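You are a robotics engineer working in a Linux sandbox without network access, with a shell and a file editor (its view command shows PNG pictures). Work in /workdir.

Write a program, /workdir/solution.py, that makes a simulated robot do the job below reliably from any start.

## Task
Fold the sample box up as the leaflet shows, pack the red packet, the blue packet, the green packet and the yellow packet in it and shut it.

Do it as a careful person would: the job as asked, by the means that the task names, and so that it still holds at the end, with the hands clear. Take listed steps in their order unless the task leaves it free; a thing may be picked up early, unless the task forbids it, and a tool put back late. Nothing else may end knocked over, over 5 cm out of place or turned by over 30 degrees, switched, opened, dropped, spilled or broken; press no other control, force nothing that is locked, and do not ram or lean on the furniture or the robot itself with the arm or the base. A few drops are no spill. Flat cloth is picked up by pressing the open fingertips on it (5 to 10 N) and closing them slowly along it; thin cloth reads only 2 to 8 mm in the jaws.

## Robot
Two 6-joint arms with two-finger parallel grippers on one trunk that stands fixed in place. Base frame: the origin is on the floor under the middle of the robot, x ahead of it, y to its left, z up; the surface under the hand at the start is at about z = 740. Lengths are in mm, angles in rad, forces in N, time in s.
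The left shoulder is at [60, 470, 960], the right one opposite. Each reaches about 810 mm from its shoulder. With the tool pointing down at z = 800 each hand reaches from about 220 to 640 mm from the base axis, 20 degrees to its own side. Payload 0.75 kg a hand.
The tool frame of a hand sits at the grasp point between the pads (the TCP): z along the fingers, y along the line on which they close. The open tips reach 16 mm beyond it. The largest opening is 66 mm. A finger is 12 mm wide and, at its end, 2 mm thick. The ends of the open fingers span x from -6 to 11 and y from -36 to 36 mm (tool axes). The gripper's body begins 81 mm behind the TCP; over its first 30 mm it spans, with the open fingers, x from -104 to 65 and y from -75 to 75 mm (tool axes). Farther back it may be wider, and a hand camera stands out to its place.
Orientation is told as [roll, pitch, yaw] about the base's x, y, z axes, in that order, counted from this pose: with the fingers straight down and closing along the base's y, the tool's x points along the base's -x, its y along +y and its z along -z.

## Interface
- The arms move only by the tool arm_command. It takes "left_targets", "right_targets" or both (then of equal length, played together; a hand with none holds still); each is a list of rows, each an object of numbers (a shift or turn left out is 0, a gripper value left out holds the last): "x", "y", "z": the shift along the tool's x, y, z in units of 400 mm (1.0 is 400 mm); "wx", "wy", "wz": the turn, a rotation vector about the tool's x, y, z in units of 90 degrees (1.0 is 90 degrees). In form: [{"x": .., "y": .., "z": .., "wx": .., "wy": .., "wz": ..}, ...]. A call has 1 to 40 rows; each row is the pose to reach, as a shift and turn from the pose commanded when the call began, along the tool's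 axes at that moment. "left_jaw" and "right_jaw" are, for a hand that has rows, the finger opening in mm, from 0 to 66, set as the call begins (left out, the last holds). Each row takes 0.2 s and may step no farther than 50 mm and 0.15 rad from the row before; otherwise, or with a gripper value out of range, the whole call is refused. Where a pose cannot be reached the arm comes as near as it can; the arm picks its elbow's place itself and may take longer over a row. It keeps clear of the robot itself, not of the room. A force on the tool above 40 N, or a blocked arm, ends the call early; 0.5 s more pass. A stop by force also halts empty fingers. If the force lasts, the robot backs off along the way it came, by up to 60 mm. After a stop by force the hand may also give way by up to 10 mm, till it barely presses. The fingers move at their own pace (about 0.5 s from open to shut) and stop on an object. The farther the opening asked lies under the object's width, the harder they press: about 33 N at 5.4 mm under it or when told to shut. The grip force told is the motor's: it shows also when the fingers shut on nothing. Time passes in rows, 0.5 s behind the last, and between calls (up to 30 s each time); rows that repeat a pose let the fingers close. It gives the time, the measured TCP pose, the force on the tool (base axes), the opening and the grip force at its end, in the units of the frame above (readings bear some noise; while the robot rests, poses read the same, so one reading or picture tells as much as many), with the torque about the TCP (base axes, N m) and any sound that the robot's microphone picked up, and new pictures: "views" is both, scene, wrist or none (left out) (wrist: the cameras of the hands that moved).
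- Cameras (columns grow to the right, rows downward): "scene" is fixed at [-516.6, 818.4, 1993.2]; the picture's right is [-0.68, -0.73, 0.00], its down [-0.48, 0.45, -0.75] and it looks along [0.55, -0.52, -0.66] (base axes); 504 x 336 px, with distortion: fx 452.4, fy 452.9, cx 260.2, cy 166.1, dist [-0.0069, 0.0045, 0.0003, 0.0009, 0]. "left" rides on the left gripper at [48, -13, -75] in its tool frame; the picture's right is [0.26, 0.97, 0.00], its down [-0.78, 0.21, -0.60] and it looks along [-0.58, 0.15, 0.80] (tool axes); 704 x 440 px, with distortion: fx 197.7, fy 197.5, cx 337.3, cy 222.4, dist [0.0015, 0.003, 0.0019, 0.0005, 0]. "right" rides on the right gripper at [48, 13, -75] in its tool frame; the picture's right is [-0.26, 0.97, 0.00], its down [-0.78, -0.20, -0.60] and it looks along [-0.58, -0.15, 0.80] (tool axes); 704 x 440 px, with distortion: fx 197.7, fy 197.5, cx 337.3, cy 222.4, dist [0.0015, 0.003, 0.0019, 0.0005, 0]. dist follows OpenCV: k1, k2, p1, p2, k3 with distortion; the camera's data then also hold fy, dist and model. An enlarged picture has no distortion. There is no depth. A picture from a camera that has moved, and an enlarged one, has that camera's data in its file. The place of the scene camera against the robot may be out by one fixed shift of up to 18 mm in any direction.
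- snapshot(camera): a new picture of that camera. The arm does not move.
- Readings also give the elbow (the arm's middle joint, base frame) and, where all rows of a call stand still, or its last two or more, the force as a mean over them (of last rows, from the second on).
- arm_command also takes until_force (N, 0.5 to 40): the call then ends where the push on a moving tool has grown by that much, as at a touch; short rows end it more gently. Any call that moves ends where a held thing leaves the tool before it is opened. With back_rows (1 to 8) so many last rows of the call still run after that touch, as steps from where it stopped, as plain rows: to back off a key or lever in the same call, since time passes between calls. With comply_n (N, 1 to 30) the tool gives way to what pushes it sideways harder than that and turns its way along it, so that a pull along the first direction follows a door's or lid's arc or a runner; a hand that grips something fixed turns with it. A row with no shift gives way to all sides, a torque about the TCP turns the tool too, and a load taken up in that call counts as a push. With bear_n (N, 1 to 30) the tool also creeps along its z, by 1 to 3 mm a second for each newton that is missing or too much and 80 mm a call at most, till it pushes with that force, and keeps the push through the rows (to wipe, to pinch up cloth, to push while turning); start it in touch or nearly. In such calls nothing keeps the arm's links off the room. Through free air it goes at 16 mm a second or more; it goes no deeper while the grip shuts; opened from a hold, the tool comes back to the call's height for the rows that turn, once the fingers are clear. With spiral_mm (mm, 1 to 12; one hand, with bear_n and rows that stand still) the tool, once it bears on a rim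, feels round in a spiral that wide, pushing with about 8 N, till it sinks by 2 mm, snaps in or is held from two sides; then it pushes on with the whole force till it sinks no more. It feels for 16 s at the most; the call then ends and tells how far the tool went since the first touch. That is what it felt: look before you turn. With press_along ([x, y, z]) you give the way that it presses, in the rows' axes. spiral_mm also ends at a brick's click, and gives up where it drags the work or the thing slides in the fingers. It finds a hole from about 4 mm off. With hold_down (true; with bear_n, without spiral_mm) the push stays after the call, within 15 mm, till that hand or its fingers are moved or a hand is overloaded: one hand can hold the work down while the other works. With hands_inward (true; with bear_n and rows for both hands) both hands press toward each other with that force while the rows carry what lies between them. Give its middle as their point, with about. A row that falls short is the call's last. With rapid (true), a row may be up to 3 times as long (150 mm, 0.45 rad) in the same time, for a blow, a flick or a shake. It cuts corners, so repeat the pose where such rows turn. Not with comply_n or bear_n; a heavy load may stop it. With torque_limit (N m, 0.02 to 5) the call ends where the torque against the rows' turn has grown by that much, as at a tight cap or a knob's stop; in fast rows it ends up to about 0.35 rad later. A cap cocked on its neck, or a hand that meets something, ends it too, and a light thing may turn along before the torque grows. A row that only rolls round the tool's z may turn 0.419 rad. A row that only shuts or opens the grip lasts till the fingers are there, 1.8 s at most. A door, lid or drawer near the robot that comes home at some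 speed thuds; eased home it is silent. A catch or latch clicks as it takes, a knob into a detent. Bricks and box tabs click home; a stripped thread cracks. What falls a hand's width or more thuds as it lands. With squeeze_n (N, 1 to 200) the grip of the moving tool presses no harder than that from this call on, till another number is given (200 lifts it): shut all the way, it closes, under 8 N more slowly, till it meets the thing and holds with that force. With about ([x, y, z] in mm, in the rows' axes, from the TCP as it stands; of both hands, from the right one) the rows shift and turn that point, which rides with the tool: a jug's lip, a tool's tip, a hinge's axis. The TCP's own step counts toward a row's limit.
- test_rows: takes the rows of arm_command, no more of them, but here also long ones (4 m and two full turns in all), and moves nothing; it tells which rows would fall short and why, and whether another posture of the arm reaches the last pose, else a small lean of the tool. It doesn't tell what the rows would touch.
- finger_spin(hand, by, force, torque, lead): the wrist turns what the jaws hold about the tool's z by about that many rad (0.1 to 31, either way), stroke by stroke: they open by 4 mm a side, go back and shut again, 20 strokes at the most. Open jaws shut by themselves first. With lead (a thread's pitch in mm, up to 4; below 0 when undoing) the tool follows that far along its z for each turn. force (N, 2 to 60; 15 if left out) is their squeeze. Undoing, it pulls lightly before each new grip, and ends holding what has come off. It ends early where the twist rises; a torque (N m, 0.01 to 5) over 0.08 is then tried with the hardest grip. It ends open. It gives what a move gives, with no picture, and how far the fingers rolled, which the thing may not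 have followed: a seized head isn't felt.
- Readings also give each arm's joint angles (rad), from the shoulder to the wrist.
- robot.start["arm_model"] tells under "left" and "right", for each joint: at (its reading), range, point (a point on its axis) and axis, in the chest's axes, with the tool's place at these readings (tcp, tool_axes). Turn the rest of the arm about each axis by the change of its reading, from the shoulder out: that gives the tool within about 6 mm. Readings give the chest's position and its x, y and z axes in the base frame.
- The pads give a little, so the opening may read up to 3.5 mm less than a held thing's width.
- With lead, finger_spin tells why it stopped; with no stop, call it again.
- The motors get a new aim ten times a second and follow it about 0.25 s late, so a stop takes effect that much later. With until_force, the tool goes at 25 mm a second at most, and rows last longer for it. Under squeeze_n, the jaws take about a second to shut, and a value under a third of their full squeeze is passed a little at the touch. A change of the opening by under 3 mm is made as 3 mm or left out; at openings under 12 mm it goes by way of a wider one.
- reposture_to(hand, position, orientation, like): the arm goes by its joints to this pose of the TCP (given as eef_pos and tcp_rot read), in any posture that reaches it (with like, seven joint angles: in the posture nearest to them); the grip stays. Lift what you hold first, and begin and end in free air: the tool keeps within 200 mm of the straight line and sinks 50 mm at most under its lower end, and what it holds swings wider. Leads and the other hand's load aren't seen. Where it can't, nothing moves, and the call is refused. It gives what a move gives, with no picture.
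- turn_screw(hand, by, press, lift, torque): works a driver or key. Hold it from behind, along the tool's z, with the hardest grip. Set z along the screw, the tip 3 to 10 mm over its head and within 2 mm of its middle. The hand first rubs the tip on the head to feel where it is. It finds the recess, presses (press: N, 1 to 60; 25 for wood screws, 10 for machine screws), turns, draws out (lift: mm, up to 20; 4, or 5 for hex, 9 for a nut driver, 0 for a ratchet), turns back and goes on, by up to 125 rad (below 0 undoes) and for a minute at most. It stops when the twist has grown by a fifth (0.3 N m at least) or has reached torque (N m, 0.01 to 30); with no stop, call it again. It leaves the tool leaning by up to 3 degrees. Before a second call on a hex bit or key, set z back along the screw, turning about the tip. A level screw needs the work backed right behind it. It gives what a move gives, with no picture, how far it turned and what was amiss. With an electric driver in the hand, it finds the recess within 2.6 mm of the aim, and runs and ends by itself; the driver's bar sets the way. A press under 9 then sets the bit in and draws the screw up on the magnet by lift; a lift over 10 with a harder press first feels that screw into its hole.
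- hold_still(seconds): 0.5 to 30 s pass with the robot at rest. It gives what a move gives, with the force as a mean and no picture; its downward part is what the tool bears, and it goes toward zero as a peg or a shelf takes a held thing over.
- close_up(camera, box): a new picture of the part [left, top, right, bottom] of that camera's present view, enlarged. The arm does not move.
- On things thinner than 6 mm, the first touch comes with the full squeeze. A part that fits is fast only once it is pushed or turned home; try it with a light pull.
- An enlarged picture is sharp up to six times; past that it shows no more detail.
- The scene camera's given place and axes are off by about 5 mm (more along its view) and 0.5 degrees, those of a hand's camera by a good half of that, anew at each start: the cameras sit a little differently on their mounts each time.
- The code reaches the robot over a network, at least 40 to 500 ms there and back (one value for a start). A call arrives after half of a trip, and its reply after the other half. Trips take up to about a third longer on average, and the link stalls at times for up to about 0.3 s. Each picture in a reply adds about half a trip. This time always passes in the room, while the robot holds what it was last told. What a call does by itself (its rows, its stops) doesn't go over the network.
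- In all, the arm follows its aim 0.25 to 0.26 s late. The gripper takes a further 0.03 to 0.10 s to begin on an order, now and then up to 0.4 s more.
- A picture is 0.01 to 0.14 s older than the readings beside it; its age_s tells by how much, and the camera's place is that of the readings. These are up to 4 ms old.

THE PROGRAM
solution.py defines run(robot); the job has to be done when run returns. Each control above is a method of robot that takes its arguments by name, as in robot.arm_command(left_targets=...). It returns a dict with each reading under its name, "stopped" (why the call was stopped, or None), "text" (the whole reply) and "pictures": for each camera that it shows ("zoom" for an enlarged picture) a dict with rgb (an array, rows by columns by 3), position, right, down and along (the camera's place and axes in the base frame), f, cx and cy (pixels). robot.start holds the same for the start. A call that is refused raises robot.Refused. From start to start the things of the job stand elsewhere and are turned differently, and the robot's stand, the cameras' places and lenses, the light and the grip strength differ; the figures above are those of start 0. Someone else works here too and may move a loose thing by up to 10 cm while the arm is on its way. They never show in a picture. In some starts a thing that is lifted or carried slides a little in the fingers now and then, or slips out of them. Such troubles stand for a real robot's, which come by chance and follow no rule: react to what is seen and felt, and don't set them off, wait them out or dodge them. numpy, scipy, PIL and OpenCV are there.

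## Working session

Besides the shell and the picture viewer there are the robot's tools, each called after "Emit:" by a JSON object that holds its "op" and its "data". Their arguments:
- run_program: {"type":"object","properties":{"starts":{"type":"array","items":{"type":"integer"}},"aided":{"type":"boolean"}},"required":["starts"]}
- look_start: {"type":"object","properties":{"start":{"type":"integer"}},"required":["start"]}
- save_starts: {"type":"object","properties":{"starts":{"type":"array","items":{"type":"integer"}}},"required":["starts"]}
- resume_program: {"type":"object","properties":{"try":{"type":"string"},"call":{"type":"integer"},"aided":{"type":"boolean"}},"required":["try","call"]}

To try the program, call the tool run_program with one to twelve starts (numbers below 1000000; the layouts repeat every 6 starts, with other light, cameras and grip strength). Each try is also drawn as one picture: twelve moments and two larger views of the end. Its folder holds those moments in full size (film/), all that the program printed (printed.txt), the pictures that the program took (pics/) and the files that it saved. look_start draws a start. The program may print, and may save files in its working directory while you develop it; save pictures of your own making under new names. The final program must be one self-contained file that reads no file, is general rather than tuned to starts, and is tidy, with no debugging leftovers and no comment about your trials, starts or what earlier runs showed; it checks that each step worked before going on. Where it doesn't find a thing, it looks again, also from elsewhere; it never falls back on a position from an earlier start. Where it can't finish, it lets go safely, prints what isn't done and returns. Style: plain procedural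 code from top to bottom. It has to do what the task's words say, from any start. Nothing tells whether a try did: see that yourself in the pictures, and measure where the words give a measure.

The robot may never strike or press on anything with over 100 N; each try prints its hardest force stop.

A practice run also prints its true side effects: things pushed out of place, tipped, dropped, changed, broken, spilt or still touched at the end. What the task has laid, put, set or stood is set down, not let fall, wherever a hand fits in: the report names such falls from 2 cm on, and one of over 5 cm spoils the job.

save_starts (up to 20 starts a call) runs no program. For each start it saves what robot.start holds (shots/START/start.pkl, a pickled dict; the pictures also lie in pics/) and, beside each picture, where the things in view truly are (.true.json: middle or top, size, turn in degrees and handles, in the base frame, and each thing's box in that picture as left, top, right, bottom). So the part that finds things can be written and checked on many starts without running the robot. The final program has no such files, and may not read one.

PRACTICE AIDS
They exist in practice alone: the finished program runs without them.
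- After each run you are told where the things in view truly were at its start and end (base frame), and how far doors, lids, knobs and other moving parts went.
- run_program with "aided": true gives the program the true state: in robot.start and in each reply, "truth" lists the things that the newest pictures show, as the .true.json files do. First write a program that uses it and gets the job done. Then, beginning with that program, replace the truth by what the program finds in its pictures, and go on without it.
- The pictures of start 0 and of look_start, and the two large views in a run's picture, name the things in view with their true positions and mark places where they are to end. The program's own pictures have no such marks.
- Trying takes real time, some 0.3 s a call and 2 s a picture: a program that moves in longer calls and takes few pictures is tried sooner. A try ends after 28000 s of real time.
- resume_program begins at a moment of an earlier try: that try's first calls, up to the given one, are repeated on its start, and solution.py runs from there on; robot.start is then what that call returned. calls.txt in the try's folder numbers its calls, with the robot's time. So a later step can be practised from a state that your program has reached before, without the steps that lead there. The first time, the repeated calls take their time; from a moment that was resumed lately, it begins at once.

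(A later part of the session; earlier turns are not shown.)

```bash
cd /workdir; cat dev/s3.py
```

```text
# ---------------------------------------------------------------- planning

def hand_parts(jaw):
    """Boxes round the gripper's body, its camera and its finger carriers, in the fingertips' frame."""
    body, carriers = 52 + 0.35 * jaw, jaw / 2 + 34
    return np.array([[[-104, -body, -230], [65, body, -97]], [[22, -36, -115], [72, 36, -76]],
                     [[-16, -carriers, -97], [16, carriers, -60]]])


def hand_points(p, jaw):
    grid = np.array(list(itertools.product(np.linspace(0, 1, 5), np.linspace(0, 1, 4), np.linspace(0, 1, 3))))
    fingers = [(3, s * jaw / 2, -d) for s in (-1, 1) for d in (0, 30)]
    return moved(p, np.vstack([low + grid * (high - low) for low, high in hand_parts(jaw)] + [fingers]))


BODY = np.array(list(itertools.product((-104, 65), (-1, 1), (-97, -127))) + [(0, 0, -216)])


def strain(h, p, jaw):
    """How near a pose is to the limits of the arm, to the table and to the robot's platform."""
    q, body = joints_for(h, p), moved(p, BODY * (1, 52 + 0.35 * jaw, 1))
    if q is None:
        return np.inf
    spare, ahead = np.minimum(q - LOWEST, HIGHEST - q).min(), body[body[:, 2] < 860, 0].min(initial=999)
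    if q[2] < 0.55 or q[4] < 0.22 or abs(q[3]) > 2.4 or spare < 0.06 or body[:, 2].min() < TABLE + 8 or ahead < 178:
        return np.inf
    return np.maximum([3 - 3 * q[2], 2.5 - 5 * q[4], 1 - 5 * spare, abs(q[3]) - 1.5, (200 - ahead) / 30], 0).sum()


def risk(h, poses, jaw, points=np.zeros((0, 3))):
    """The worst strain, or nearness to the given points, over some poses."""
    worst, parts = 0, hand_parts(jaw)
    for p in poses:
        worst = max(worst, strain(h, p, jaw))
        if worst == np.inf:
            break
        local = moved(inv(p), points)
        gap = np.maximum(parts[:, :1] - local, local - parts[:, 1:]).max(-1).min(initial=99)
        worst = max(worst, (max(0, 22 - gap) / 10) ** 2)
    return worst


def choose(cost, *options):
    """The cheapest combination of options."""
    best = min(itertools.product(*options), key=lambda o: cost(*o))
    log("  choose", cost.__qualname__.split(".")[0], best, round(cost(*best), 1))  #dev
    if cost(*best) > 12:
        raise RuntimeError("there is no room for the hand")
    return best


def towards(goal, count):
    """Motions that take the box from its place to another one."""
    here = box["place"]
    return [box_frame(here + (goal - here) * part) @ inv(box_frame()) for part in np.linspace(0, 1, count)]


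def distance_to(goal):
    return norm((goal - box["place"]) * (1, 1, 200))


def set_down(h, target, jaw):
    travel(h, shift(z=25) @ target, jaw)
    go(h, shift(z=6) @ target, step=10, free=True)
    go(h, target, step=3)


# ---------------------------------------------------------------- moving the box

def drag_blank(goal):
    """Slides the flat blank to a place with the fingertips of both hands."""
    spots = {"left": ((-40, 220), (-70, 170), (40, 180)), "right": ((-40, -107), (-75, -160), (40, -107))}
    force = 15

    def stance(h, spot, lean):
        away = outward(h, in_box(*spot))
        return tool(in_box(*spot), between(DOWN, away, lean), np.cross(away, DOWN)) @ shift(-9)

    for _ in range(4):
        if distance_to(goal) < 14:
            return
        paths = {}
        for h in HANDS:
            start = stance(h, *choose(lambda spot, lean: lean / 30 + spots[h].index(spot) / 4 + risk(
                h, [m @ stance(h, spot, lean) for m in towards(goal, 3)], 12), spots[h], range(5, 46, 5)))
            paths[h] = [m @ start for m in towards(goal, int(distance_to(goal) / 10) + 3)]
            set_down(h, start, 12)
            press(h, force * DOWN)
        headings = {h: np.diff([p[:3, 3] for p in paths[h]], axis=0) for h in HANDS}
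        go_together({h: paths[h][1:] for h in HANDS},
                    {h: [force * (DOWN + 0.4 * d / norm(d)) for d in headings[h]] for h in HANDS}, rest=1)
        state("dragged")  #dev
        box["place"] = goal
        go_together({h: [tip(h)] for h in HANDS}, {h: [6 * DOWN] for h in HANDS})
        for h in HANDS:
            lift_off(h)
        look()
    raise RuntimeError("the blank would not slide to the working place")


def lay_blank(goal):
    far = distance_to(goal) > 140
    drag_blank(goal)
    if far:
        calibrate()
        D.pop("off", None)  #dev
        look()


def across(name, along, lean, flip):
    """Tool poses round a crease: by the angle of the fingers, their distance from it and an outward offset."""
    point, axis, out, up = crease(name, along)

    def at(angle, reach, offset=0):
        radial, normal = between(out, up, angle), between(out, up, angle - 90)
        return tool(point + radial * reach + normal * offset, between(-radial, axis, lean), flip * normal) @ shift(-3)

    return at


def follow_pinch(h, name):
    """A pinched flap lies between the fingers, so they tell how far the box has shifted."""
    point, _, out, _ = crease(name)
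    p = tip(h)
    box["place"] = box["place"] + np.r_[out[:2] * (p[:3, 1] @ (p[:3, 3] - point)) / (p[:3, 1] @ out), 0]


def take_wall(h, grip, squeeze=20):
    travel(h, grip @ shift(z=-50), jaw=36)
    go(h, grip, step=12, free=True)
    set_jaw(h, 0, squeeze_n=squeeze)
    state("  wall", h)  #dev
    if not 0.3 < width(h) < 8:
        raise RuntimeError("the fingers missed the wall")


def leave_wall(h):
    set_jaw(h, 36)
    go(h, aim(h) @ shift(z=-50), push=np.zeros(3), step=15, free=True)


def carry(goal):
    """Slides the box to a place by its near wall."""
    name = "near side"
    for _ in range(3):
        if distance_to(goal) < 14:
            return
        angle, around = min(box["angle"][name], 87.5), obstacles([name])

        def cost(h, along, lean, flip):
            p = across(name, along, lean, flip)(angle, 25)
            return abs(lean) / 20 + abs(along) / 100 + max(
                risk(h, [p, p @ shift(z=-45)], 36, around), risk(h, [m @ p for m in towards(goal, 3)], 36))

        h, *style = choose(cost, HANDS, (0, -35, 35), (0, -10, 10, -20, 20), (1, -1))
        take_wall(h, across(name, *style)(angle, 25))
        follow_pinch(h, name)
        go(h, [m @ aim(h) for m in towards(goal, int(distance_to(goal) / 12) + 2)[1:]], rest=1)
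        box["place"] = goal
        leave_wall(h)
        look()
    raise RuntimeError("the box would not slide to the working place")


# ---------------------------------------------------------------- folding flaps that lie flat

FLAPS = {"side": (50.0, (-55, -25, 0, 25, 55)), "wing": (42.0, (198, 222, 246)), "tuck": (41.5, (-60, -30, 0, 30, 60))}


def prise_up(name, squeeze):
    """Presses one fingertip beside the crease and tips the hand over it, so the other lifts the flap's edge."""
    length, places = FLAPS[name[-4:]]
    angle, around = rad(box["angle"].get(name, 0)), obstacles(with_children(name))

    def arc(along, flip, jaw):
        at = across(name, along, 0, flip)
        foot = np.sqrt(min(jaw, 63) ** 2 - (length * np.sin(angle)) ** 2) - length * np.cos(angle)
        return lambda a: at(90 + a, between(HALF, foot, a) + 1, jaw / 2 + 0.3 + between(-foot, HALF, a))

    h, along, flip, top = choose(lambda h, along, flip, top: (54 - top) / 12 + risk(
        h, [arc(along, flip, 66)(a) for a in (0, top / 2, top)], 60, around), HANDS, places, (1, -1), (54, 48, 42))
    set_down(h, arc(along, flip, 66)(-2.4), 66)
    press(h, 12 * DOWN)
    set_jaw(h, 44, squeeze_n=5)
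    state("  squeeze", h)  #dev
    at = arc(along, flip, max(width(h), length))
    go(h, at(0), push=30 * DOWN, rate=0.04)
    go(h, at(2), rate=0.02, squeeze_n=squeeze)
    state(f"  N{squeeze}", h)  #dev
    go(h, [at(a) for a in np.linspace(6, top, 12)], rate=0.08)
    state("  top", h)  #dev
    if link["reply"][h + "_grip_force"] > 3:
        wait(6)
    go(h, [at(a) for a in np.linspace(top, top - 15, 4)], push=12 * DOWN)
    set_jaw(h, 66)
    go(h, shift(z=40) @ at(top - 15), push=np.zeros(3), step=12)


def overbend(name, wanted, place):
    """Takes a raised flap between the fingers and bends it far past upright, as card springs back."""
    length, places = FLAPS[name[-4:]]
    angle, around = box["angle"][name], obstacles(with_children(name))

    def grip(steeper):
        """Distance from the crease, offset and opening for fingers that stand steeper than the flap."""
        d, plane = rad(steeper), rad(angle + steeper)
        edge = length * np.sin(d) + HALF * np.cos(d)
        reach = max(18 * np.cos(d), (HALF + (edge + 8) * np.cos(plane)) / np.sin(plane),
                    (16 + 0.75 * edge / np.tan(plane)) * (steeper < 40))
        face = reach * np.tan(d) - HALF / np.cos(d)
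        return reach, (edge + face) / 2, abs(edge - face)

    def plan(h, along, lean, flip, steeper):
        flat, plane = steeper < 40, angle + steeper
        if plane < 55 or flat and angle < 34:
            return np.inf, angle
        reach, offset, jaw = grip(steeper)
        at, (point, axis, _, _) = across(name, along, lean, flip), crease(name)
        worst = risk(h, [at(plane, reach, offset), shift(z=20) @ at(plane, reach + 45, offset)], 66, around)
        held, start = (at(plane, 22), plane) if flat else (at(plane, reach, offset), angle)
        end, slide = start, towards(place, 2)[flat]
        while end < wanted and worst < np.inf:
            p = slide @ turn(axis, min(end + 8, wanted) - start, point) @ held
            further = risk(h, [p], 3 if flat else jaw, moved(slide, around))
            if further > 4:
                break
            end, worst = min(end + 8, wanted), max(worst, further)
        return worst + (wanted - end) / (5 if flat else 12) + abs(lean) / 40 + steeper / 30, end

    style = choose(lambda *o: plan(*o)[0], HANDS, places[::2], (0, -12, 12), (1, -1), (0, 10, 20, 27, 34, 44, 50))
    h, steeper, end = style[0], style[-1], plan(*style)[1]
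    flat, plane, at = steeper < 40, angle + steeper, across(name, *style[1:4])
    reach, offset, jaw = grip(steeper)
    wide = 0 if flat else 6
    travel(h, shift(z=20) @ at(plane, reach + 45, offset + wide), jaw + 29)
    go(h, at(plane, reach + 30, offset + wide), step=15, free=True)
    if not flat:
        go(h, at(plane, reach + 3, offset + wide), step=8)
        set_jaw(h, jaw + 14)
    go(h, at(plane, reach, offset), step=7)
    state("  around", h)  #dev
    set_jaw(h, 0 if flat else jaw - 12, squeeze_n=20 if flat else 12)
    state("  grip", h)  #dev
    held, start = aim(h), angle
    if flat:
        follow_pinch(h, name)
        point, axis, _, _ = crease(name)
        start = np.clip(90, plane, end)
        upright = turn(axis, start - plane, point) @ tip(h)
        go(h, [turn(axis, (start - plane) / 2, point) @ tip(h)]
           + [m @ upright for m in towards(place, int(distance_to(place) / 10) + 2)], push=2 * DOWN)
        held, box["place"] = aim(h), place
    point, axis, _, _ = crease(name)

    def swing(a, b):
        return [turn(axis, x - start, point) @ held for x in np.linspace(a, b, int(abs(b - a) / 5) + 2)[1:]]

    go(h, swing(start, end), push=2 * DOWN)
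    wait(10 if end > 120 else 4)
    state(f"  held {end:.0f}", h)  #dev
    back = swing(end, max(0.6 * end + 2, 60 if flat else start))
    go(h, list(itertools.takewhile(lambda p: strain(h, p, 30) < np.inf, back)) or back[:1], rest=1)
    set_jaw(h, width(h) + 26)
    go(h, shift(z=10) @ aim(h) @ shift(z=-45), push=np.zeros(3), step=12)
    return end


def stand_up(name, wanted, place):
    """Folds a side, a wing or the tuck until it stands nearly upright by itself."""
    squeezes = itertools.cycle((10.5, 12, 9, 13.5))
    for _ in range(12):
        before, bent = box["angle"].get(name, 0), 0
        if before < 15:
            prise_up(name, next(squeezes))
        else:
            bent = overbend(name, wanted, place)
        look(name)
        log(name, f"{before:.0f} -> {box['angle'][name]:.0f}")  #dev
        if box["angle"][name] > 70 and (bent > wanted - 5 or before > 70):
            return
    raise RuntimeError(f"the {name} would not stand up")
```

```bash
cd /workdir; cat dev/s4.py
```

```text
# ---------------------------------------------------------------- pushing panels with a finger

def slant(along, over, flip):
    """Tool axes that lean along the box and over it, with the fingers closing along it."""
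    pointing, closing = between(DOWN, np.array([0, 1, 0]), along), between(np.array([0, 1, 0]), -DOWN, along)
    return rz(box["place"][2]) @ ry(-rad(over)) @ tool((0, 0, 0), pointing, flip * closing)[:3, :3]


def touch(name, angles, axes, spot, face=-1, jaw=0, side=0):
    """The pose that lays one finger (side 0: both, shut) on a spot of a panel, and the way that it pushes."""
    frame, depth = panel_frames(angles)[name], np.arange(0, 56, 2.5)
    inward, end = -face * frame[:3, 2], np.array([3.3, side * jaw / 2, 1])
    finger = np.array([(x, y, 1 - d) for d in depth for x in (-2.5 - 0.2 * d, 9 + 0.1 * d)
                       for y in ((side * jaw / 2, side * (jaw / 2 + 2 + 0.36 * d)) if side else (-2 - 0.36 * d, 2 + 0.36 * d))])
    offsets = (finger - end) @ axes.T
    meets = on_panel(name, offsets @ frame[:3, :2] + spot) | (finger[:, 2] == 1)
    return pose(axes, moved(frame, (*spot, face * HALF)) - inward * (offsets[meets] @ inward).max() - axes @ end), inward


def hold_floor(h, spots, clear_of):
    """Pins the floor of the box to the table, clear of the poses that the other hand will take."""
    around = np.vstack([obstacles()] + [hand_points(p, 6) for p in clear_of])

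    def stance(spot, along, over, flip):
        return touch("floor", {}, slant(MIRROR[h] * along, over, flip), spot, face=1)[0]

    style = choose(lambda spot, along, over, flip: spots.index(spot) / 5 + (abs(along - 20) + abs(over)) / 60 + risk(
        h, [stance(spot, along, over, flip)], 0, around), spots, (10, 20, 28, 35), (-10, 0, 10, 20), (1, -1))
    set_down(h, stance(*style), 0)
    press(h, 22 * DOWN)
    state("  hold", h)  #dev


def fold_ears(h, wall):
    """Sweeps the two ears at the front or the back inwards, while the other hand holds the box."""
    other, y, top = HANDS[h == "left"], 1 if wall == "back" else -1, 138

    def sweep(name, axes, angles):
        side, spot = PANELS[name][0], (118.5 if "far" in name else -118.5, 122.5 * y)
        yields = box["angle"][side] + np.interp(angles, (0, 20, 90, 135), (0, 4, 0, -4))
        return [list(x) for x in zip(*[touch(name, {name: a, side: b}, axes, spot) for a, b in zip(angles, yields)])]

    def plan(name):
        around = obstacles([name])
        return slant(*choose(lambda along, over, flip: (abs(abs(along) - 35) + abs(over)) / 20 + risk(
            h, sweep(name, slant(along, over, flip), np.linspace(-16, top, 5))[0], 0, around),
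            range(-25 * y, -50 * y, -5 * y), (-8, 0, 8, 16), (1, -1)))

    for _ in range(3):
        axes = {n: plan(n) for n in (f"near {wall} ear", f"far {wall} ear") if box["angle"].get(n, 0) < 45}
        if not axes:
            return
        hold_floor(other, [(0, -20 * y), (0, -50 * y)], [p for n in axes for p in sweep(n, axes[n], (0, 60, top))[0]])
        for name in axes:
            path, inward = sweep(name, axes[name], [-16, *range(0, top, 10), top])
            travel(h, shift(z=55) @ path[0], jaw=0)
            go(h, path[0], step=12, free=True)
            state("  at", h)  #dev
            go(h, path[1:], push=1.5 * np.array(inward[1:]), step=8)
            wait(8)
            state("  pushed", h)  #dev
            go(h, sweep(name, axes[name], np.linspace(top, 0.42 * top, 6))[0], push=np.zeros(3))
            lift_off(h)
            box["angle"][name] = 0.6 * top
        lift_off(other, 80)
        look(*axes)
    raise RuntimeError(f"the {wall} ears would not stay in")


# ---------------------------------------------------------------- the front wall

FRONT = ["front", "top", "inner"]
LATCHED = {"front": 90, "top": 82, "inner": 98, "near side": 89, "far side": 89, "near front ear": 90, "far front ear": 90}
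SPRUNG = {"top": 50, "inner": 40, "near side": 84, "far side": 84}
ROLL_X = -40


def fork(angle, over, flip, short=0):
    """The lower of two open fingers under the edge of the raised front."""
    knee = min(angle, 7)
    axes = slant(np.clip(105 - angle - 2 * knee, 15, 36), over, flip)
    return touch("inner", {"front": angle, "top": knee, "inner": knee}, axes, (-55, -173 - short), jaw=32, side=-flip)


def straddle(angles, axes, flip, reach, jaw=None):
    """The leading fingertip on the inner wall and the other one on the front wall."""
    frames, spot = panel_frames(angles), (ROLL_X, -138 - reach)
    if jaw is None:
        depth = moved(inv(frames["front"]) @ frames["inner"], (*spot, -HALF))[2] + HALF
        jaw = min(66, abs(depth / (frames["front"][:3, 2] @ axes[:, 1])))
    return touch("inner", angles, axes, spot, jaw=jaw, side=flip)


def curl(front, rolled, over, flip, jaw=None):
    angles = {"front": front, "top": min(0.6 * rolled, 90), "inner": max(0.4 * rolled, rolled - 90)}
    return straddle(angles, slant(np.clip(180 - front - rolled / 2, 0, 45), over, flip), flip, 33, jaw)


def lift_front(grip, over, flip):
    """The left hand tilts the box by its wall, so that the right can get a finger under the front and raise it."""
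    def entry(short):
        p = fork(0, over, flip, short)[0]
        return shift(z=TABLE + 3 - moved(p, (3.3, -18 * flip, 1))[2]) @ p

    travel("right", shift(z=25) @ entry(28), jaw=32)
    go("right", entry(28), step=10, free=True)
    point, axis, _, _ = crease("far side")
    go("left", turn(axis, -9.5, point) @ aim("left"), push=-DOWN, step=8)
    state("  tilted")  #dev
    go("right", entry(0), step=8)
    go("right", *fork(5, over, flip), step=8)
    go("left", grip(box["angle"]["near side"]), step=8)
    go("left", grip(91), push=18 * DOWN, step=8, rest=1)
    state("  lowered")  #dev
    path, inward = zip(*[fork(a, over, flip) for a in range(10, 91, 5)])
    go("right", list(path), push=3.5 * np.array(inward))
    wait(4)
    state("  lifted", "right")  #dev
    go("right", list(path[-2:8:-1]), push=np.zeros(3))
    go("right", aim("right") @ shift(z=-40), step=15, free=True)


def crease_top(over, flip):
    """Bends the inner wall over while the front wall leans back, so that it lands on the ears and doesn't push them in."""
    rising = [curl(a, 0, over, flip, 14)[0] for a in np.linspace(box["angle"]["front"] - 8, 80, 6)]
    travel("right", shift(*box_frame()[:3, 1] * -40) @ rising[0], jaw=14)
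    go("right", rising[0], free=True)
    go("right", rising[1:])
    go("right", curl(86, 0, over, flip, 60)[0], jaw=60, rest=1)
    box["angle"].update(SPRUNG)
    path, inward = zip(*[curl(np.interp(a, (40, 105), (90, 77)), a, over, flip, 60) for a in range(10, 111, 10)])
    go("right", list(path), push=4.5 * np.array(inward), rest=10)
    state("  creased", "right")  #dev


def roll_over(over, flip):
    """Curls the inner wall over the ears and down into the box, with the lower finger holding the front wall up."""
    def prop(angles):
        return [touch("front", {"front": a}, slant(45, over, flip), (ROLL_X, -117.5), jaw=50, side=-flip)[0] for a in angles]

    if box["angle"].get("top", 0) < 20:
        crease_top(over, flip)
    else:
        rising = prop(np.linspace(box["angle"]["front"] - 8, 70, 4))
        travel("right", shift(*box_frame()[:3, 1] * -40) @ rising[0], jaw=50)
        go("right", rising[0], free=True)
        go("right", rising[1:])
    path, inward = zip(*[curl(90, a, over, flip, 50) for a in range(70, 111, 10)])
    closing = [straddle({"front": 90, "top": 80, "inner": 40 + 2 * k}, slant(40 - k, over, flip), flip, 34 + 0.3 * k)[0]
               for k in range(0, 21, 5)]
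    for _ in range(4):
        go("right", prop([74]), push=np.zeros(3), jaw=50, step=10, rest=1)
        state("  backed", "right")  #dev
        go("right", prop([80, 86, 91]), push=3 * box_frame()[:3, 1], rest=1)
        state("  propped", "right")  #dev
        go("right", list(path), push=4.5 * np.array(inward) + 3 * box_frame()[:3, 1], rest=1)
        state("  over", "right")  #dev
        go("right", closing, push=2 * DOWN, jaw=0, rate=0.13, rest=1, squeeze_n=10)
        state("  squeezed", "right")  #dev
        if width("right") < 43:
            return
        go("right", path[-1], push=np.zeros(3), jaw=50, rest=1)
    raise RuntimeError("the front wall would not roll over the ears")


def latch(over, flip):
    """Squeezes the inner wall against the front wall, rocking the hand, until the tabs click into their slots."""
    def pinch(along, jaw):
        return pose(slant(along, over, flip), in_box(ROLL_X, jaw / 2 - 83, 12)) @ shift(-3.3)

    def tipped_back(along):
        return pose(slant(-along, over, flip), in_box(ROLL_X, -73.7, 12)) @ shift(-3.3, -flip * between(4.6, 20, along))

    jaw = width("right")
    for stroke in range(14):
        if jaw > 11:
            go("right", pinch(0, jaw + 4), push=np.zeros(3), jaw=jaw + 4, rest=1)
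            go("right", [pinch(3 * k, max(9, jaw + 3 - 3 * k)) for k in range(1, 5)], jaw=0, rest=1, squeeze_n=200)
        else:  # gripped at a tilt and then tipped the other way, the fingers draw the inner wall down
            go("right", [pinch(0, 16), pinch(16, 16)], push=np.zeros(3), jaw=22, rest=1)
            set_jaw("right", 0, squeeze_n=200)
        state("  rolled", "right")  #dev
        go("right", [pinch(5, width("right")), pinch(-5 if jaw < 20 else 0, max(9, width("right") - 3))], rest=2)
        state("  level", "right")  #dev
        jaw = width("right")
        if jaw <= 11 and link["clicks"] < 2:
            path = [p for p in map(tipped_back, (5, 10, 14)) if joints_for("right", p) is not None]
            go("right", path, push=min(10 + 2 * stroke, 22) * DOWN, rest=6)
            state("  tipped", "right")  #dev
        if link["clicks"] >= 2:
            box["angle"].update(LATCHED)
        if link["clicks"] >= 2 or stroke > 3 and jaw > 22:
            break
    go("right", pinch(0, jaw), push=np.zeros(3), jaw=jaw + 22, rest=2)
    lift_off("right", 80)


def roll_front():
    """Raises the front wall and rolls it over the ears, while the left hand holds the box by its near wall."""
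    around = obstacles(["near side"] + FRONT)

    def poses(over, flip):
        return [fork(90, over, flip)[0], curl(90, 90, over, flip)[0], curl(90, 180, over, flip)[0]]

    style = choose(lambda *s: s[0] / 10 + risk("right", [fork(5, *s)[0], fork(45, *s)[0]] + poses(*s), 32, around),
                   (0, 5, 10), (1, -1))
    around = np.vstack([around] + [hand_points(p, 32) for p in poses(*style)])
    angle = box["angle"]["near side"]
    wall = choose(lambda along, lean, flip: (abs(along) + abs(lean)) / 50 + risk(
        "left", [across("near side", along, lean, flip)(a, 22) for a in (angle, 91)], 3, around),
        (-10, 10, 30, 50), (0, -10, -20, -30), (1, -1))
    at = across("near side", *wall)
    take_wall("left", at(angle, 22), 28)
    if box["angle"].get("front", 0) < 35:
        lift_front(lambda a: at(a, 22), *style)
        box["angle"].update({"front": 50, "near side": 91})
        look("front", hands=["right"])
    else:
        go("left", at(91, 22), push=18 * DOWN, step=8, rest=1)
    if box["angle"]["front"] < 35:
        raise RuntimeError("the front wall would not rise")
    link["clicks"] = 0
    roll_over(*style)
    latch(*style)
    park("right")
    go("left", at(89, 22), push=np.zeros(3))
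    leave_wall("left")
    look("front")


def lock_front():
    if box["angle"].get("front", 0) < 82:
        roll_front()
    if box["angle"]["front"] < 82:
        box["angle"].update(SPRUNG)
        raise RuntimeError("the tabs of the front wall did not catch")
    box["angle"].update(LATCHED)


# ---------------------------------------------------------------- the lid

def raise_lid():
    """Bends the back wall up by a wing of the lid, while the right hand holds the box."""
    around, (point, axis, _, _) = obstacles(with_children("back")), crease("back")

    def grip(name, along, lean, flip):
        return across(name, along, lean, flip)(box["angle"][name] + 4, 20)

    def cost(name, along, lean, flip, top):
        p = grip(name, along, lean, flip)
        half, full = turn(axis, top / 2 - start, point) @ p, turn(axis, top - start, point) @ p
        return (85 - top) / 15 + abs(lean) / 100 + max(
            risk("left", [p, p @ shift(z=-45)], 36, obstacles([name])), risk("left", [half, full], 3, around),
            risk("left", [half @ shift(z=-45)], 36, around))

    start = box["angle"].get("back", 0)
    *style, top = choose(cost, ("near wing", "far wing"), (198, 222), (-40, -30, 30, 40), (1, -1), (85, 75, 65))
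    held = grip(*style)

    def swing(a, b, count):
        return [turn(axis, x - start, point) @ held for x in np.linspace(a, b, count + 1)[1:]]

    hold_floor("right", [(40, -20), (0, -20), (60, -35), (-40, -30)], swing(start, top, 2))
    take_wall("left", held)
    go("left", swing(start, top, 11), step=14)
    wait(8)
    state("  raised")  #dev
    go("left", swing(top, 0.52 * top, 5), step=14)
    leave_wall("left")
    box["angle"]["back"] = 0.45 * top
    park("left")
    lift_off("right", 80)
    look("back")
    if box["angle"]["back"] < 28:
        raise RuntimeError("the lid would not stay up")
```

```bash
cd /workdir; cat dev/s5.py; cat dev/dw.py; cat dev/build.py; cat dev/o.sh; cat dev/ed.py; cat dev/kv.py; cat dev/ev.py
```

```text
# ---------------------------------------------------------------- the packets

LOOKOUTS = (("right", 400, -280), ("right", 530, -280), ("right", 450, -50), ("left", 450, 100), ("right", 450, -450))
SLOTS = [(43, 33), (-43, 33), (43, -24), (-43, -24)]


def look_down(h, x, y):
    park(HANDS[h == "left"])
    travel(h, camera_at(h, np.array([x - 70, y, TABLE + 320]), np.array([x, y, TABLE])), jaw=6)
    return take_view(h)


def survey(colours):
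    """Finds packets, looking from one place after another until each has been seen well."""
    seen = {colour: [] for colour in colours}
    for h, x, y in LOOKOUTS:
        view = look_down(h, x, y)
        keep([view], ("packets",))  #dev
        for colour in colours:
            seen[colour] += filter(None, [find_packet(colour, view)])
        if all(any(p["match"] > 0.5 for p in found) for found in seen.values()):
            break
    for colour in colours:
        packets[colour] = max(seen[colour], key=lambda p: p["match"], default=None) or find_packet(colour, take_view("scene"))
        if not packets[colour]:
            del packets[colour]
            raise RuntimeError(f"the {colour} packet is nowhere to be seen")
        show_packet(colour, f"survey {h} {x} {y}")  #dev


def confirm(h, colour):
    """Looks down at a packet between the open fingers; tells whether it lies where it was thought to."""
    view, expected = take_view(h), packets[colour]["pose"]
    keep([view], ("packets",))  #dev
    seen = find_packet(colour, view)
    if not seen or seen["match"] < 0.2:
        survey([colour])
        return False
    seen["pose"] = min((seen["pose"] @ pose(rz(a)) for a in (0, np.pi)), key=lambda p: abs(diff(p, expected)[5]))
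    packets[colour] = seen
    show_packet(colour, "confirm")  #dev
    return seen["match"] > 0.45 and norm(diff(seen["pose"], expected) * np.repeat([1, 50], 3)) < 12


def clearance(colour, place):
    """The gap between a packet, were it at a place, and the nearest other packet."""
    def gap(a, b):
        local = moved(inv(a) @ b, PACKET_CORNERS)[:, :2]
        return (np.maximum(local.min(0), -local.max(0)) - PACKET[:2] / 2).max()

    return min([max(gap(place, p["pose"]), gap(p["pose"], place)) for c, p in packets.items() if c != colour], default=99)


def is_packed(colour, margin=0):
    corners = moved(inv(box_frame()) @ packets[colour]["pose"], PACKET_CORNERS)
    return (np.abs(corners[:, :2] - (0, 4)) - margin < (94, 72)).all()


def draw_nearer(colour, distance):
    """Pushes a packet towards the right arm with shut fingers."""
    at = packets[colour]["pose"]
    along = at[:3, :2].T @ outward("right", at[:3, 3])
    axis = np.abs(along).argmax()
    behind = at[:3, axis] * np.sign(along[axis])
    face = at[:3, 3] + behind * PACKET[axis] / 2 - 9 * DOWN

    def path(h, lean, flip):
        return [tool(p, between(DOWN, outward(h, p), lean), flip * behind) @ shift(-3.3)
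                for p in np.linspace(face + 17 * behind, face + (8 - distance) * behind, 6)]

    around = obstacles()
    h, *style = choose(lambda h, lean, flip: lean / 30 + risk(h, path(h, lean, flip), 0, around),
                       HANDS, range(0, 50, 7), (1, -1))
    park(HANDS[h == "left"])
    travel(h, shift(z=40) @ path(h, *style)[0], jaw=0)
    go(h, path(h, *style)[0], step=10, free=True)
    go(h, path(h, *style)[1:], step=12)
    state("  raked", h)  #dev
    lift_off(h)
    survey([colour])


def move_packet(colour, goal):
    """Picks a packet up across its width, sets it down at the goal and looks where it has got to."""
    def grip(lean, flip):
        return tool((8 * np.sin(rad(lean)), 0, 11), between(DOWN, np.array([1, 0, 0]), lean), (0, flip, 0)) @ shift(-3.3)

    def cost(h, lean, flip, half_turn):
        ends = packets[colour]["pose"], goal @ pose(rz(half_turn))
        take, leave = (end @ grip(lean, flip) for end in ends)
        poses = [take, leave] + [shift(z=72) @ blend(take, leave, part) for part in np.linspace(0, 1, 7)]
        return risk(h, poses, 60, around) + abs(lean) / 20 + diff(*ends)[5] ** 2 / 4 + (h == "left")

    around, options = obstacles(), (HANDS, (0, -10, 10, -20, 20, -28, 28), (1, -1), (0, np.pi))
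    beyond = norm((packets[colour]["pose"][:3, 3] - SHOULDER["right"])[:2]) - 570
    if beyond > 20 and not is_packed(colour, 30) and min(itertools.starmap(cost, itertools.product(*options))) > 6:
        return draw_nearer(colour, min(beyond + 20, 130))
    h, *style, half_turn = choose(cost, *options)
    park(HANDS[h == "left"])
    travel(h, shift(z=55) @ packets[colour]["pose"] @ grip(*style), jaw=66)
    if not confirm(h, colour):
        return
    take, leave = packets[colour]["pose"] @ grip(*style), goal @ pose(rz(half_turn)) @ grip(*style)
    go(h, [shift(z=40) @ take, take], step=12, rest=1, free=True)
    set_jaw(h, 30, squeeze_n=7)
    state("  grip", h)  #dev
    leave = shift(z=tip(h)[2, 3] - take[2, 3]) @ leave
    for target in (shift(z=72) @ take, shift(z=72) @ leave, shift(z=10) @ leave, shift(z=-1) @ leave):
        arms[h]["laden"] = 41 < width(h) < 53
        if not arms[h]["laden"]:
            set_jaw(h, 60)
            lift_off(h)
            return survey([colour])
        go(h, target, step=np.clip(norm(diff(target, aim(h))[:3]) / 3, 4, 20), rest=1)
        state("  carry", h)  #dev
    arms[h]["laden"] = False
    set_jaw(h, width(h) + 7)
    lift_off(h, 62)
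    set_jaw(h, 66)
    packets[colour]["pose"] = goal
    confirm(h, colour)


def in_the_way(place):
    """Whether a packet at a place would lie where the box is folded."""
    x, y, _ = moved(place, PACKET_CORNERS).T
    return (y > np.select([x < 415, x < 535], [-195, -160], -88)).any()


def free_place(colour, view):
    """The nearest place on the cloth that has room for a packet, or None."""
    ground = np.array(list(itertools.product(np.linspace(-33, 33, 7), np.linspace(-20, 20, 5), [0])))
    for x, y in itertools.product(range(400, 641, 5), range(-115, -420, -5)):
        place = shift(x, y, TABLE + 1)
        if in_the_way(shift(-6, 6) @ place) or clearance(colour, place) < 16:
            continue
        if (sample(view["tone"], project(view, moved(place, ground))[0]) < 0).mean() > 0.95:
            return place
    return None


def clear_table():
    """Moves packets that lie where the box will be folded to free places at the right, as far as there is room."""
    survey(COLOURS)
    for _ in range(16):
        colour = next((c for c in COLOURS if in_the_way(packets[c]["pose"])), None)
        place = free_place(colour, look_down("right", 540, -220)) if colour else None
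        if place is None:
            return
        move_packet(colour, place)


def pack():
    """Lays the packets in the box, and looks whether they are all there."""
    places = SLOTS + list(itertools.product((50, -50, 0), range(48, -41, -4)))
    survey(COLOURS)
    for _ in range(24):
        colour = next(itertools.filterfalse(is_packed, COLOURS), None)
        if colour:
            goals = [box_frame() @ shift(x, y, HALF) for x, y in places]
            move_packet(colour, max(goals, key=lambda g: min(clearance(colour, g), 5)))
            continue
        view = look("back")[-1]
        seen = {c: find_packet(c, view) for c in COLOURS}
        astray = [c for c, p in seen.items() if not p or norm(diff(p["pose"], packets[c]["pose"])[:2]) > 40]
        if astray:
            survey(astray)
        if all(map(is_packed, COLOURS)):
            return
    raise RuntimeError("the packets would not all go into the box")


# ---------------------------------------------------------------- shutting the box

def brace_front(x):
    """Sets the right fingers astride the front wall: they hold the box, and the upper one is a ramp for the tuck."""
    def stance(over, flip):
        return pose(slant(45, over, flip), in_box(x, -73, 52)) @ shift(-3.3, -7 * flip, -1)

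    style = choose(lambda over, flip: over / 10 + risk("right", [stance(over, flip)], 14), (0, 5, 10), (1, -1))
    backwards = box_frame()[:3, 1]
    travel("right", shift(*backwards * -25 - 4 * DOWN) @ stance(*style), jaw=14)
    # The lower finger nudges the box, so that the upper one comes down flush with the inside of the wall.
    box["place"] = box["place"] + 4 * backwards
    go("right", shift(z=4) @ stance(*style), step=6, rest=1, free=True, squeeze_n=200)
    state(" nudged", "right")  #dev
    go("right", stance(*style), push=5 * DOWN)
    press("right", 15 * DOWN + 4 * backwards)
    state(" horn", "right")  #dev
    if norm(diff(tip("right"), stance(*style))[:3]) > 13:
        raise RuntimeError("the fingers missed the front wall")


def shut():
    """Pushes the lid over with a finger of the left hand, so that the wings and the tuck slide into the box."""
    around, back, lid, x = obstacles(with_children("back")), box["angle"]["back"], box["angle"]["lid"], -10

    def pusher(angle, *style):
        bent = max(angle - 90, lid + (angle - back - lid) * (0.15 if lid < 8 else 0.35))
        return touch("lid", {"back": angle - bent, "lid": bent}, slant(*style), (x, np.interp(angle, (60, 125), (270, 245))))

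    def push_over(angles):
        """Returns the angle that the lid has come to."""
        path, inward = zip(*[pusher(a, *style) for a in angles])
        go("left", list(path), push=np.interp(angles, (90, 100, 155, 165), (1.8, 3, 3, 6))[:, None] * inward, step=14, rest=1)
        state(f" {angles[-1]}")  #dev
        return angles[-1] - diff(aim("left"), tip("left"))[:3] @ inward[-1] / 2

    start, tucked = back + lid - 8, back + lid > 165
    style = choose(lambda *s: (abs(s[0] + 45) + s[1]) / 20 + risk(
        "left", [pusher(a, *s)[0] for a in np.linspace(start, 180, 6)], 0, around), (-35, -45, -52), (0, 10, 20), (1, -1))
    if not tucked:
        brace_front(x)
    first = pusher(start, *style)[0]
    travel("left", shift(*box_frame()[:3, 1] * 30) @ first, jaw=0)
    go("left", first, free=True)
    if not tucked:
        push_over(np.linspace(start, max(start, 130), 15))
        for end in (140, 150, 156, 161, 165, 167, 169, 171, 173, 175):
            reached = push_over([end - 2, end]) if end > start else end
            if reached < end - 9:
                push_over(np.linspace(end, 90, 8))
                raise RuntimeError("the lid met an obstacle")
            if reached > 169:
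                break
        go("right", aim("right"), push=np.zeros(3))
        go("right", aim("right") @ shift(z=-40), step=10, free=True)
        state(" horn out")  #dev
    home = pusher(180, *style)[0]
    for force in (3, 5, 7, 10, 14):
        go("left", home, push=force * DOWN, step=6, rest=2)
        state(f" home {force}", "left")  #dev
        if tip("left")[2, 3] < home[2, 3] + 1:
            break
    wait(10)
    lift_off("left", 80)
    box["angle"].update(back=88, lid=92)
    look("lid")
    state(" end", "left")  #dev
    if box["angle"]["back"] + box["angle"]["lid"] < 172:
        raise RuntimeError("the lid did not stay shut")


# ---------------------------------------------------------------- the job

def let_go():
    """Sets down a packet that is in the fingers, opens them and draws both hands back."""
    for h in HANDS[::-1]:
        arms[h]["q"] = joints(h)
        if arms[h].pop("laden", False):
            send({h: [shift(z=TABLE + 12 - tip(h)[2, 3]) @ command(h)]}, until_force=8)
        if tip(h)[2, 3] < TABLE + 230:
            go(h, tip(h), push=np.zeros(3), jaw=width(h) + 20, rest=2)
            ways = [shift(z=up) @ aim(h) @ shift(z=-back) for up, back in ((15, 45), (0, 45), (40, 0))]
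            go(h, min(ways, key=lambda p: strain(h, p, 30) == np.inf), step=12)


def attempt(step, place, loose, *arguments):
    """Does a step with the box at a place. After a mishap it lets go, looks at the box and begins the step anew."""
    for retry in range(4):
        try:
            if retry:
                let_go()
                if arms["right"]["sightings"]:
                    look(*loose)
            if place is not None:
                carry(place)
            step(*arguments)
            return True
        except (RuntimeError, link["robot"].Refused) as mishap:
            print(f"{step.__name__}: {mishap}")
            log("MISHAP", step.__name__, mishap, f"c{D['calls']}")  #dev
            state("  mishap")  #dev
    return False


def run(robot):
    link.update(robot=robot, reply=robot.start)
    start_arms()
    # Where the box has to lie for the arms to reach it from the sides that each step needs.
    for_sides, for_front, for_wings, for_lid, for_packing = (np.array([x, y, rad(yaw)]) for x, y, yaw in (
        (415, 120, 22), (418, 45, 0), (472, 0, 15), (420, 20, 0), (410, -25, 15)))
    steps = [
        ("find the blank", find_blank, None, []),
        ("clear a place for it", clear_table, None, []),
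        ("lay it within reach", lay_blank, None, [], for_sides),
        ("fold up the far side", stand_up, None, ["far side"], "far side", 139, for_sides),
        ("fold up the near side", stand_up, None, ["near side"], "near side", 139, for_sides),
        ("fold in the front ears", fold_ears, for_front, ["near front ear", "far front ear"], "right", "front"),
        ("fold in the back ears", fold_ears, for_front, ["near back ear", "far back ear"], "left", "back"),
        ("roll the front wall", lock_front, for_front, ["front"]),
        ("crease the far wing", stand_up, for_wings, ["far wing"], "far wing", 147, for_wings),
        ("crease the near wing", stand_up, for_wings, ["near wing"], "near wing", 147, for_wings),
        ("crease the tuck", stand_up, for_wings, ["tuck"], "tuck", 147, for_wings),
        ("raise the lid", raise_lid, for_lid, ["back"]),
        ("pack the packets", pack, for_packing, ["back"]),
        ("shut the box", shut, for_packing, ["back", "lid"]),
    ]
    for i, (_, *step) in enumerate(steps):
        if i < D.get("step", 0): continue  #dev
        D["step"] = i; log("=== STEP", i, steps[i][0]); checkpoint(f"{i:02d}")  #dev
        if not attempt(*step):
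            print("Not done:", "; ".join(s[0] for s in steps[i:]))
            log("NOT DONE", steps[i][0])  #dev
            attempt(let_go, None, [])
            return
    print("The box is folded, packed and shut.")
    log("DONE")  #dev
"""development wrapper: the final-style code plus logging against the truth"""
import glob,os,pickle,builtins,time,traceback
import numpy as np
np.set_printoptions(precision=1,suppress=True,linewidth=220)
for _f in sorted(glob.glob('/workdir/dev/s[0-9].py')):
    exec(compile(open(_f).read(),_f,'exec'),globals())
D={'truth':{},'calls':0,'shown':{},'n':0,'t0':time.time()}
TN={'near side':'left side','far side':'right side','near front ear':'left front ear','far front ear':'right front ear','near back ear':'left back ear','far back ear':'right back ear','front':'front wall','top':'wall top','inner':'inner wall','back':'back wall','lid':'lid','tuck':'lid flap','near wing':'left lid wing','far wing':'right lid wing'}
SN={n:(''.join(w[0] for w in n.split()) if ' ' in n else n) for n in TN}
def log(*a): builtins.print(*a,file=open('out.txt','a')) if 'runs' in os.getcwd() else builtins.print(*a)
def note(r):
    for t in r.get('truth',[]) or []: D['truth'][t['name']]=dict(t,call=D['calls'])
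    return r
class Count:
    def __init__(s,r): s.r=r;s.start=note(r.start);s.Refused=r.Refused
    def __getattr__(s,k):
        def f(**kw):
            D['calls']+=1;return note(getattr(s.r,k)(**kw))
        return f
def tang(): return {k:D['truth']['sample box '+v]['now'] for k,v in TN.items() if 'sample box '+v in D['truth']}
def tplace():
    b=D['truth']['sample box'];return np.array([*b['centre'][:2],rad(b['yaw'])])
def see(): box['place']=tplace()+D.get('off',0);box['angle'].update(tang())
def _f(v,n=0): return ','.join(f'{x:.{n}f}' for x in v)
def _box():
    if 'sample box' not in D['truth']: return ''
    b=D['truth']['sample box'];now=tang();ch={k:v for k,v in now.items() if abs(v-D['shown'].get(k,0))>0.7};D['shown'].update(ch)
    return ' '.join(f'{SN[k]}={v:.0f}' for k,v in ch.items())+' box '+_f([*b['centre'][:2],b['yaw']])+(f" z{b['centre'][2]:.0f} tilt{b['tilt']}" if b['tilt'] or b['centre'][2]>742 else '')
def state(tag,*hs):
    L=link['reply'];B=box_frame()[:3,:3].T
    log(tag,_box(),*[f"{g[0]}: e {_f(B@diff(tip(g),aim(g))[:3])} F {_f(B@L[g+'_force'])} w{L[g+'_width']:.0f}/{L[g+'_grip_force']:.0f}" for g in hs or HANDS],f"t{L['t']:.0f}",*[l for l in L['text'].split('\n') if 'heard' in l])
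def compare(tag,*more):
    if 'off' in D and 'sample box' in D['truth']: return compare2(tag,*more)
    if 'sample box' in D['truth'] and tag=='look': D['off']=box['place']-tplace();log('offset',D['off']*[1,1,57.3])
    compare2(tag,*more)
def compare2(tag,*more):
    if 'sample box' not in D['truth']: return log(tag,_f(box['place']*[1,1,57.3]),*[np.round(m,2) for m in more],' '.join(f'{SN[k]}={v:.0f}' for k,v in box['angle'].items() if abs(v)>2),f"c{D['calls']}")
    e={k:box['angle'].get(k,0)-v for k,v in tang().items()}
    log(tag,'err',_f((box['place']-tplace()-D.get('off',0))*[1,1,57.3],1),' '.join(f'{SN[k]}{v:+.0f}' for k,v in e.items() if abs(v)>1.5),'|',*[np.round(m,2) for m in more],'|',_box(),f"c{D['calls']} t{link['reply']['t']:.0f} r{time.time()-D['t0']:.0f} cpu{time.process_time():.0f}")
def keep(views,tag):
    pickle.dump(dict(views=[(v['picture'],v['camera']) for v in views],tag=tag,box={'place':box['place'].copy(),'angle':dict(box['angle'])},truth=D['truth'],packets=packets,hands={h:(tip(h),width(h)) for h in HANDS}),open(f"k{D['calls']:04d}.pkl",'wb'))
def checkpoint(name):
    pickle.dump((arms,box,packets,{k:v for k,v in D.items() if k!='t0'},link['reply']),open(f'ck_{name}.pkl','wb'));log('checkpoint',name,'call',D['calls'],f"t{link['reply']['t']:.0f}")
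def begin(robot):
    link['robot']=Count(robot);link['reply']=robot.start;start_arms()
def restore(robot,path):
    a,b,p,d,r=pickle.load(open(path,'rb'));arms.update(a);box.update(b);packets.update(p);D.update(d);D['n']=0
    link['robot']=Count(robot);link['reply']=robot.start if 'left_eef_pos' in robot.start else r
def shot(name,at=(0,0,20),half=170,cam='scene'):
    from PIL import Image
    v=D.get('scene') if cam=='scene' else None
    if v is None:
        v=take_view(cam);v={'picture':{k:x for k,x in v['picture'].items() if k!='rgb'},'camera':v['camera'],'shape':v['tone'].shape}
        if cam=='scene': D['scene']=v
    (u,w),Y=project(v,in_box(*at));s=half*v['picture']['f']/Y[2];H,W=v['shape']
    z=call('close_up',camera=cam,box=[int(b) for b in(max(0,u-1.5*s),max(0,w-s),min(W,u+1.5*s),min(H,w+s))])['pictures']['zoom']
    D['n']+=1;im=z['rgb'].astype(float);im=np.clip(im*110/np.median(im),0,255).astype(np.uint8)
    cv2.putText(im,str(name),(5,20),0,0.6,(255,255,0),2);Image.fromarray(im).save(f"v{D['n']:03d}.png")
def guarded(f):
    def run(robot):
        try: f(robot)
        except Exception: log(traceback.format_exc()[-900:])
    return run
def show_packet(c,tag):
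    p=packets[c];t=D['truth'].get(c+' packet');yaw=np.degrees(np.arctan2(p['pose'][1,0],p['pose'][0,0]))
    s=f"  {tag} {c} at {_f([*p['pose'][:2,3],yaw])} match {p['match']:.2f}"
    if t: s+=f" err {_f([*(p['pose'][:2,3]-t['centre'][:2]-np.array(D.get('off',np.zeros(3)))[:2]),(yaw-t['yaw']+90)%180-90],1)} z{t['centre'][2]:.0f} age{D['calls']-t['call']}"
    log(s,f"c{D['calls']}")
def resume(robot,*paths):
    ts={p:pickle.load(open(p,'rb'))[4]['t'] for p in [f for q in paths for f in glob.glob('/workdir/runs/'+q+'.pkl')]}
    p=min(ts,key=lambda p:abs(ts[p]-robot.start['t']));log('resume',p,round(ts[p]-robot.start['t'],1));restore(robot,p)
def P(x,y,a): return np.array([x,y,rad(a)])
"""python3 dev/build.py final|dev"""
import sys,re,glob,os
src=''.join(open(f).read() for f in sorted(glob.glob('/workdir/dev/s[0-9].py')))
out=''.join(l for l in src.splitlines(True) if not l.rstrip().endswith('#dev'))
open('/workdir/dev/final.py','w').write(out);compile(out,'final','exec')
if sys.argv[1]=='final': open('/workdir/solution.py','w').write(out)
else:
    # a frozen copy with the logging in, so that edits do not reach starts that begin later
    w=open('/workdir/dev/dw.py').read();a=w.index('for _f in');b=w.index("D={'truth'")
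    tail='''
job=run
@guarded
def run(robot):
    if robot.start['t']<1: return job(Count(robot))
    resume(robot,%s);s=start_arms;r=link['reply'];globals()['start_arms']=lambda:link.update(reply=r);job(link['robot'])
'''%(','.join(map(repr,sys.argv[2:])) or "'*/ck_[0-9][0-9]'")
    open('/workdir/solution.py','w').write(w[:a]+src+'\n'+w[b:]+tail)
print(len(out.splitlines()),'lines')
# usage: o.sh [width] [run-prefix] [grep]
if [ -n "$2" ]; then ds=$(ls -d /workdir/runs/$2*); else ds=$(ls -d /workdir/runs/* | tail -1); fi
for d in $ds; do echo "== $(basename $d)"; grep -E -- "${3:-.}" $d/out.txt | cut -c1-${1:-170}; done
"""python3 dev/ed.py file  < 'old\n=====\nnew' blocks separated by a line '#####'"""
import sys,re
def rep(path,old,new):
    s=open(path).read();assert s.count(old)==1,(s.count(old),old[:80]);open(path,'w').write(s.replace(old,new))
def setdef(path,code):
    """replaces top-level functions by name"""
    s=open(path).read()
    for block in re.split(r'\n\n\n(?=def )',code.strip('\n')):
        name=re.match(r'def (\w+)',block).group(1)
        m=re.search(rf'^def {name}\(.*?(?=^\S|\Z)',s,re.S|re.M)
        m=re.search(rf'^def {name}\(.*?\n(?=\n\n\S|\n# ---|\Z)',s,re.S|re.M)
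        assert m,name
        s=s[:m.start()]+block+'\n'+s[m.end():]
    open(path,'w').write(s)
import sys;sys.path.insert(0,'/workdir/dev')
from dw import *
from PIL import Image
def load(f):
    k=pickle.load(open(f,'rb'));box['place']=k['box']['place'].copy();box['angle']=dict(k['box']['angle']);D['truth']=k['truth'];packets.clear();packets.update(k.get('packets',{}))
    return k,[make_view(p,c) for p,c in k['views']]
def draw(v,tone=False):
    im=v['picture']['rgb'].astype(float);im=np.clip(im*110/np.median(im),0,255).astype(np.uint8)
    if tone: im=(im*0.4+np.where(v['tone'][...,None]>0,(150,90,0),np.where(v['tone'][...,None]<0,(0,60,150),(0,0,0)))).astype(np.uint8)
    for u,w in silhouette(v,panel_frames())[2]: im[int(round(w)),int(round(u))]=(255,255,0)
    return im
if __name__=='__main__':
    rows=[]
    for f in sys.argv[1:]:
        k,vs=load(f)
        if k['tag'] and k['tag'][0]!='cal' or not k['tag']: refit(vs,k['tag'])
        print(f,k['tag'],box['place'],{n:round(a) for n,a in box['angle'].items() if abs(a)>2},mismatch(vs))
        rows.append(np.hstack([draw(v,i)[:300,120:560] for v in vs for i in(0,1)][:4]))
    Image.fromarray(np.vstack(rows)).save('/workdir/dev/m.png');print('ok')
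"""evaluates refit on kept views: python3 dev/ev.py run-globs"""
import sys;sys.path.insert(0,'/workdir/dev')
from kv import *
import multiprocessing as mp
def one(f):
    k,vs=load(f)
    if k['tag'] and k['tag'][0] in('cal','packets') or 'sample box' not in k['truth']: return None
    refit(vs,k['tag']);m=mismatch(vs)
    if m>0.15: search_place(vs,144,12,42,6,k['tag']);refit(vs,k['tag'])
    t=tang();return f,k['tag'],(box['place']-tplace())*[1,1,57.3],{n:box['angle'].get(n,0)-t[n] for n in t},m,mismatch(vs)
if __name__=='__main__':
  with mp.Pool(4) as pool:
    for d in [d for g in sys.argv[1:] for d in sorted(glob.glob('/workdir/runs/'+g))]:
        rs=[r for r in pool.map(one,sorted(glob.glob(d+'/k*.pkl'))) if r]
        if not rs: continue
        off=np.median([r[2] for r in rs],0);e=np.array([r[2]-off for r in rs]);la=np.array([r[3][n] for r in rs for n in r[1] if n in r[3]]+[0])
        print(d[-11:],len(rs),'rms',np.sqrt((e**2).mean(0)),'max',np.abs(e).max(0),'loose rms %.1f max %.0f'%(np.sqrt((la**2).mean()),np.abs(la).max()),'mism max %.2f'%max(r[4] for r in rs))
        for r,x in zip(rs,e):
            bad={SN[n]:round(r[3][n]) for n in r[1] if n in r[3] and abs(r[3][n])>7}
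            if bad or np.abs(x*[1,1,2]).max()>3.5 or r[4]>0.15: print('    ',r[0][-9:],r[1],x,bad,round(r[4],2),round(r[5],2))
```

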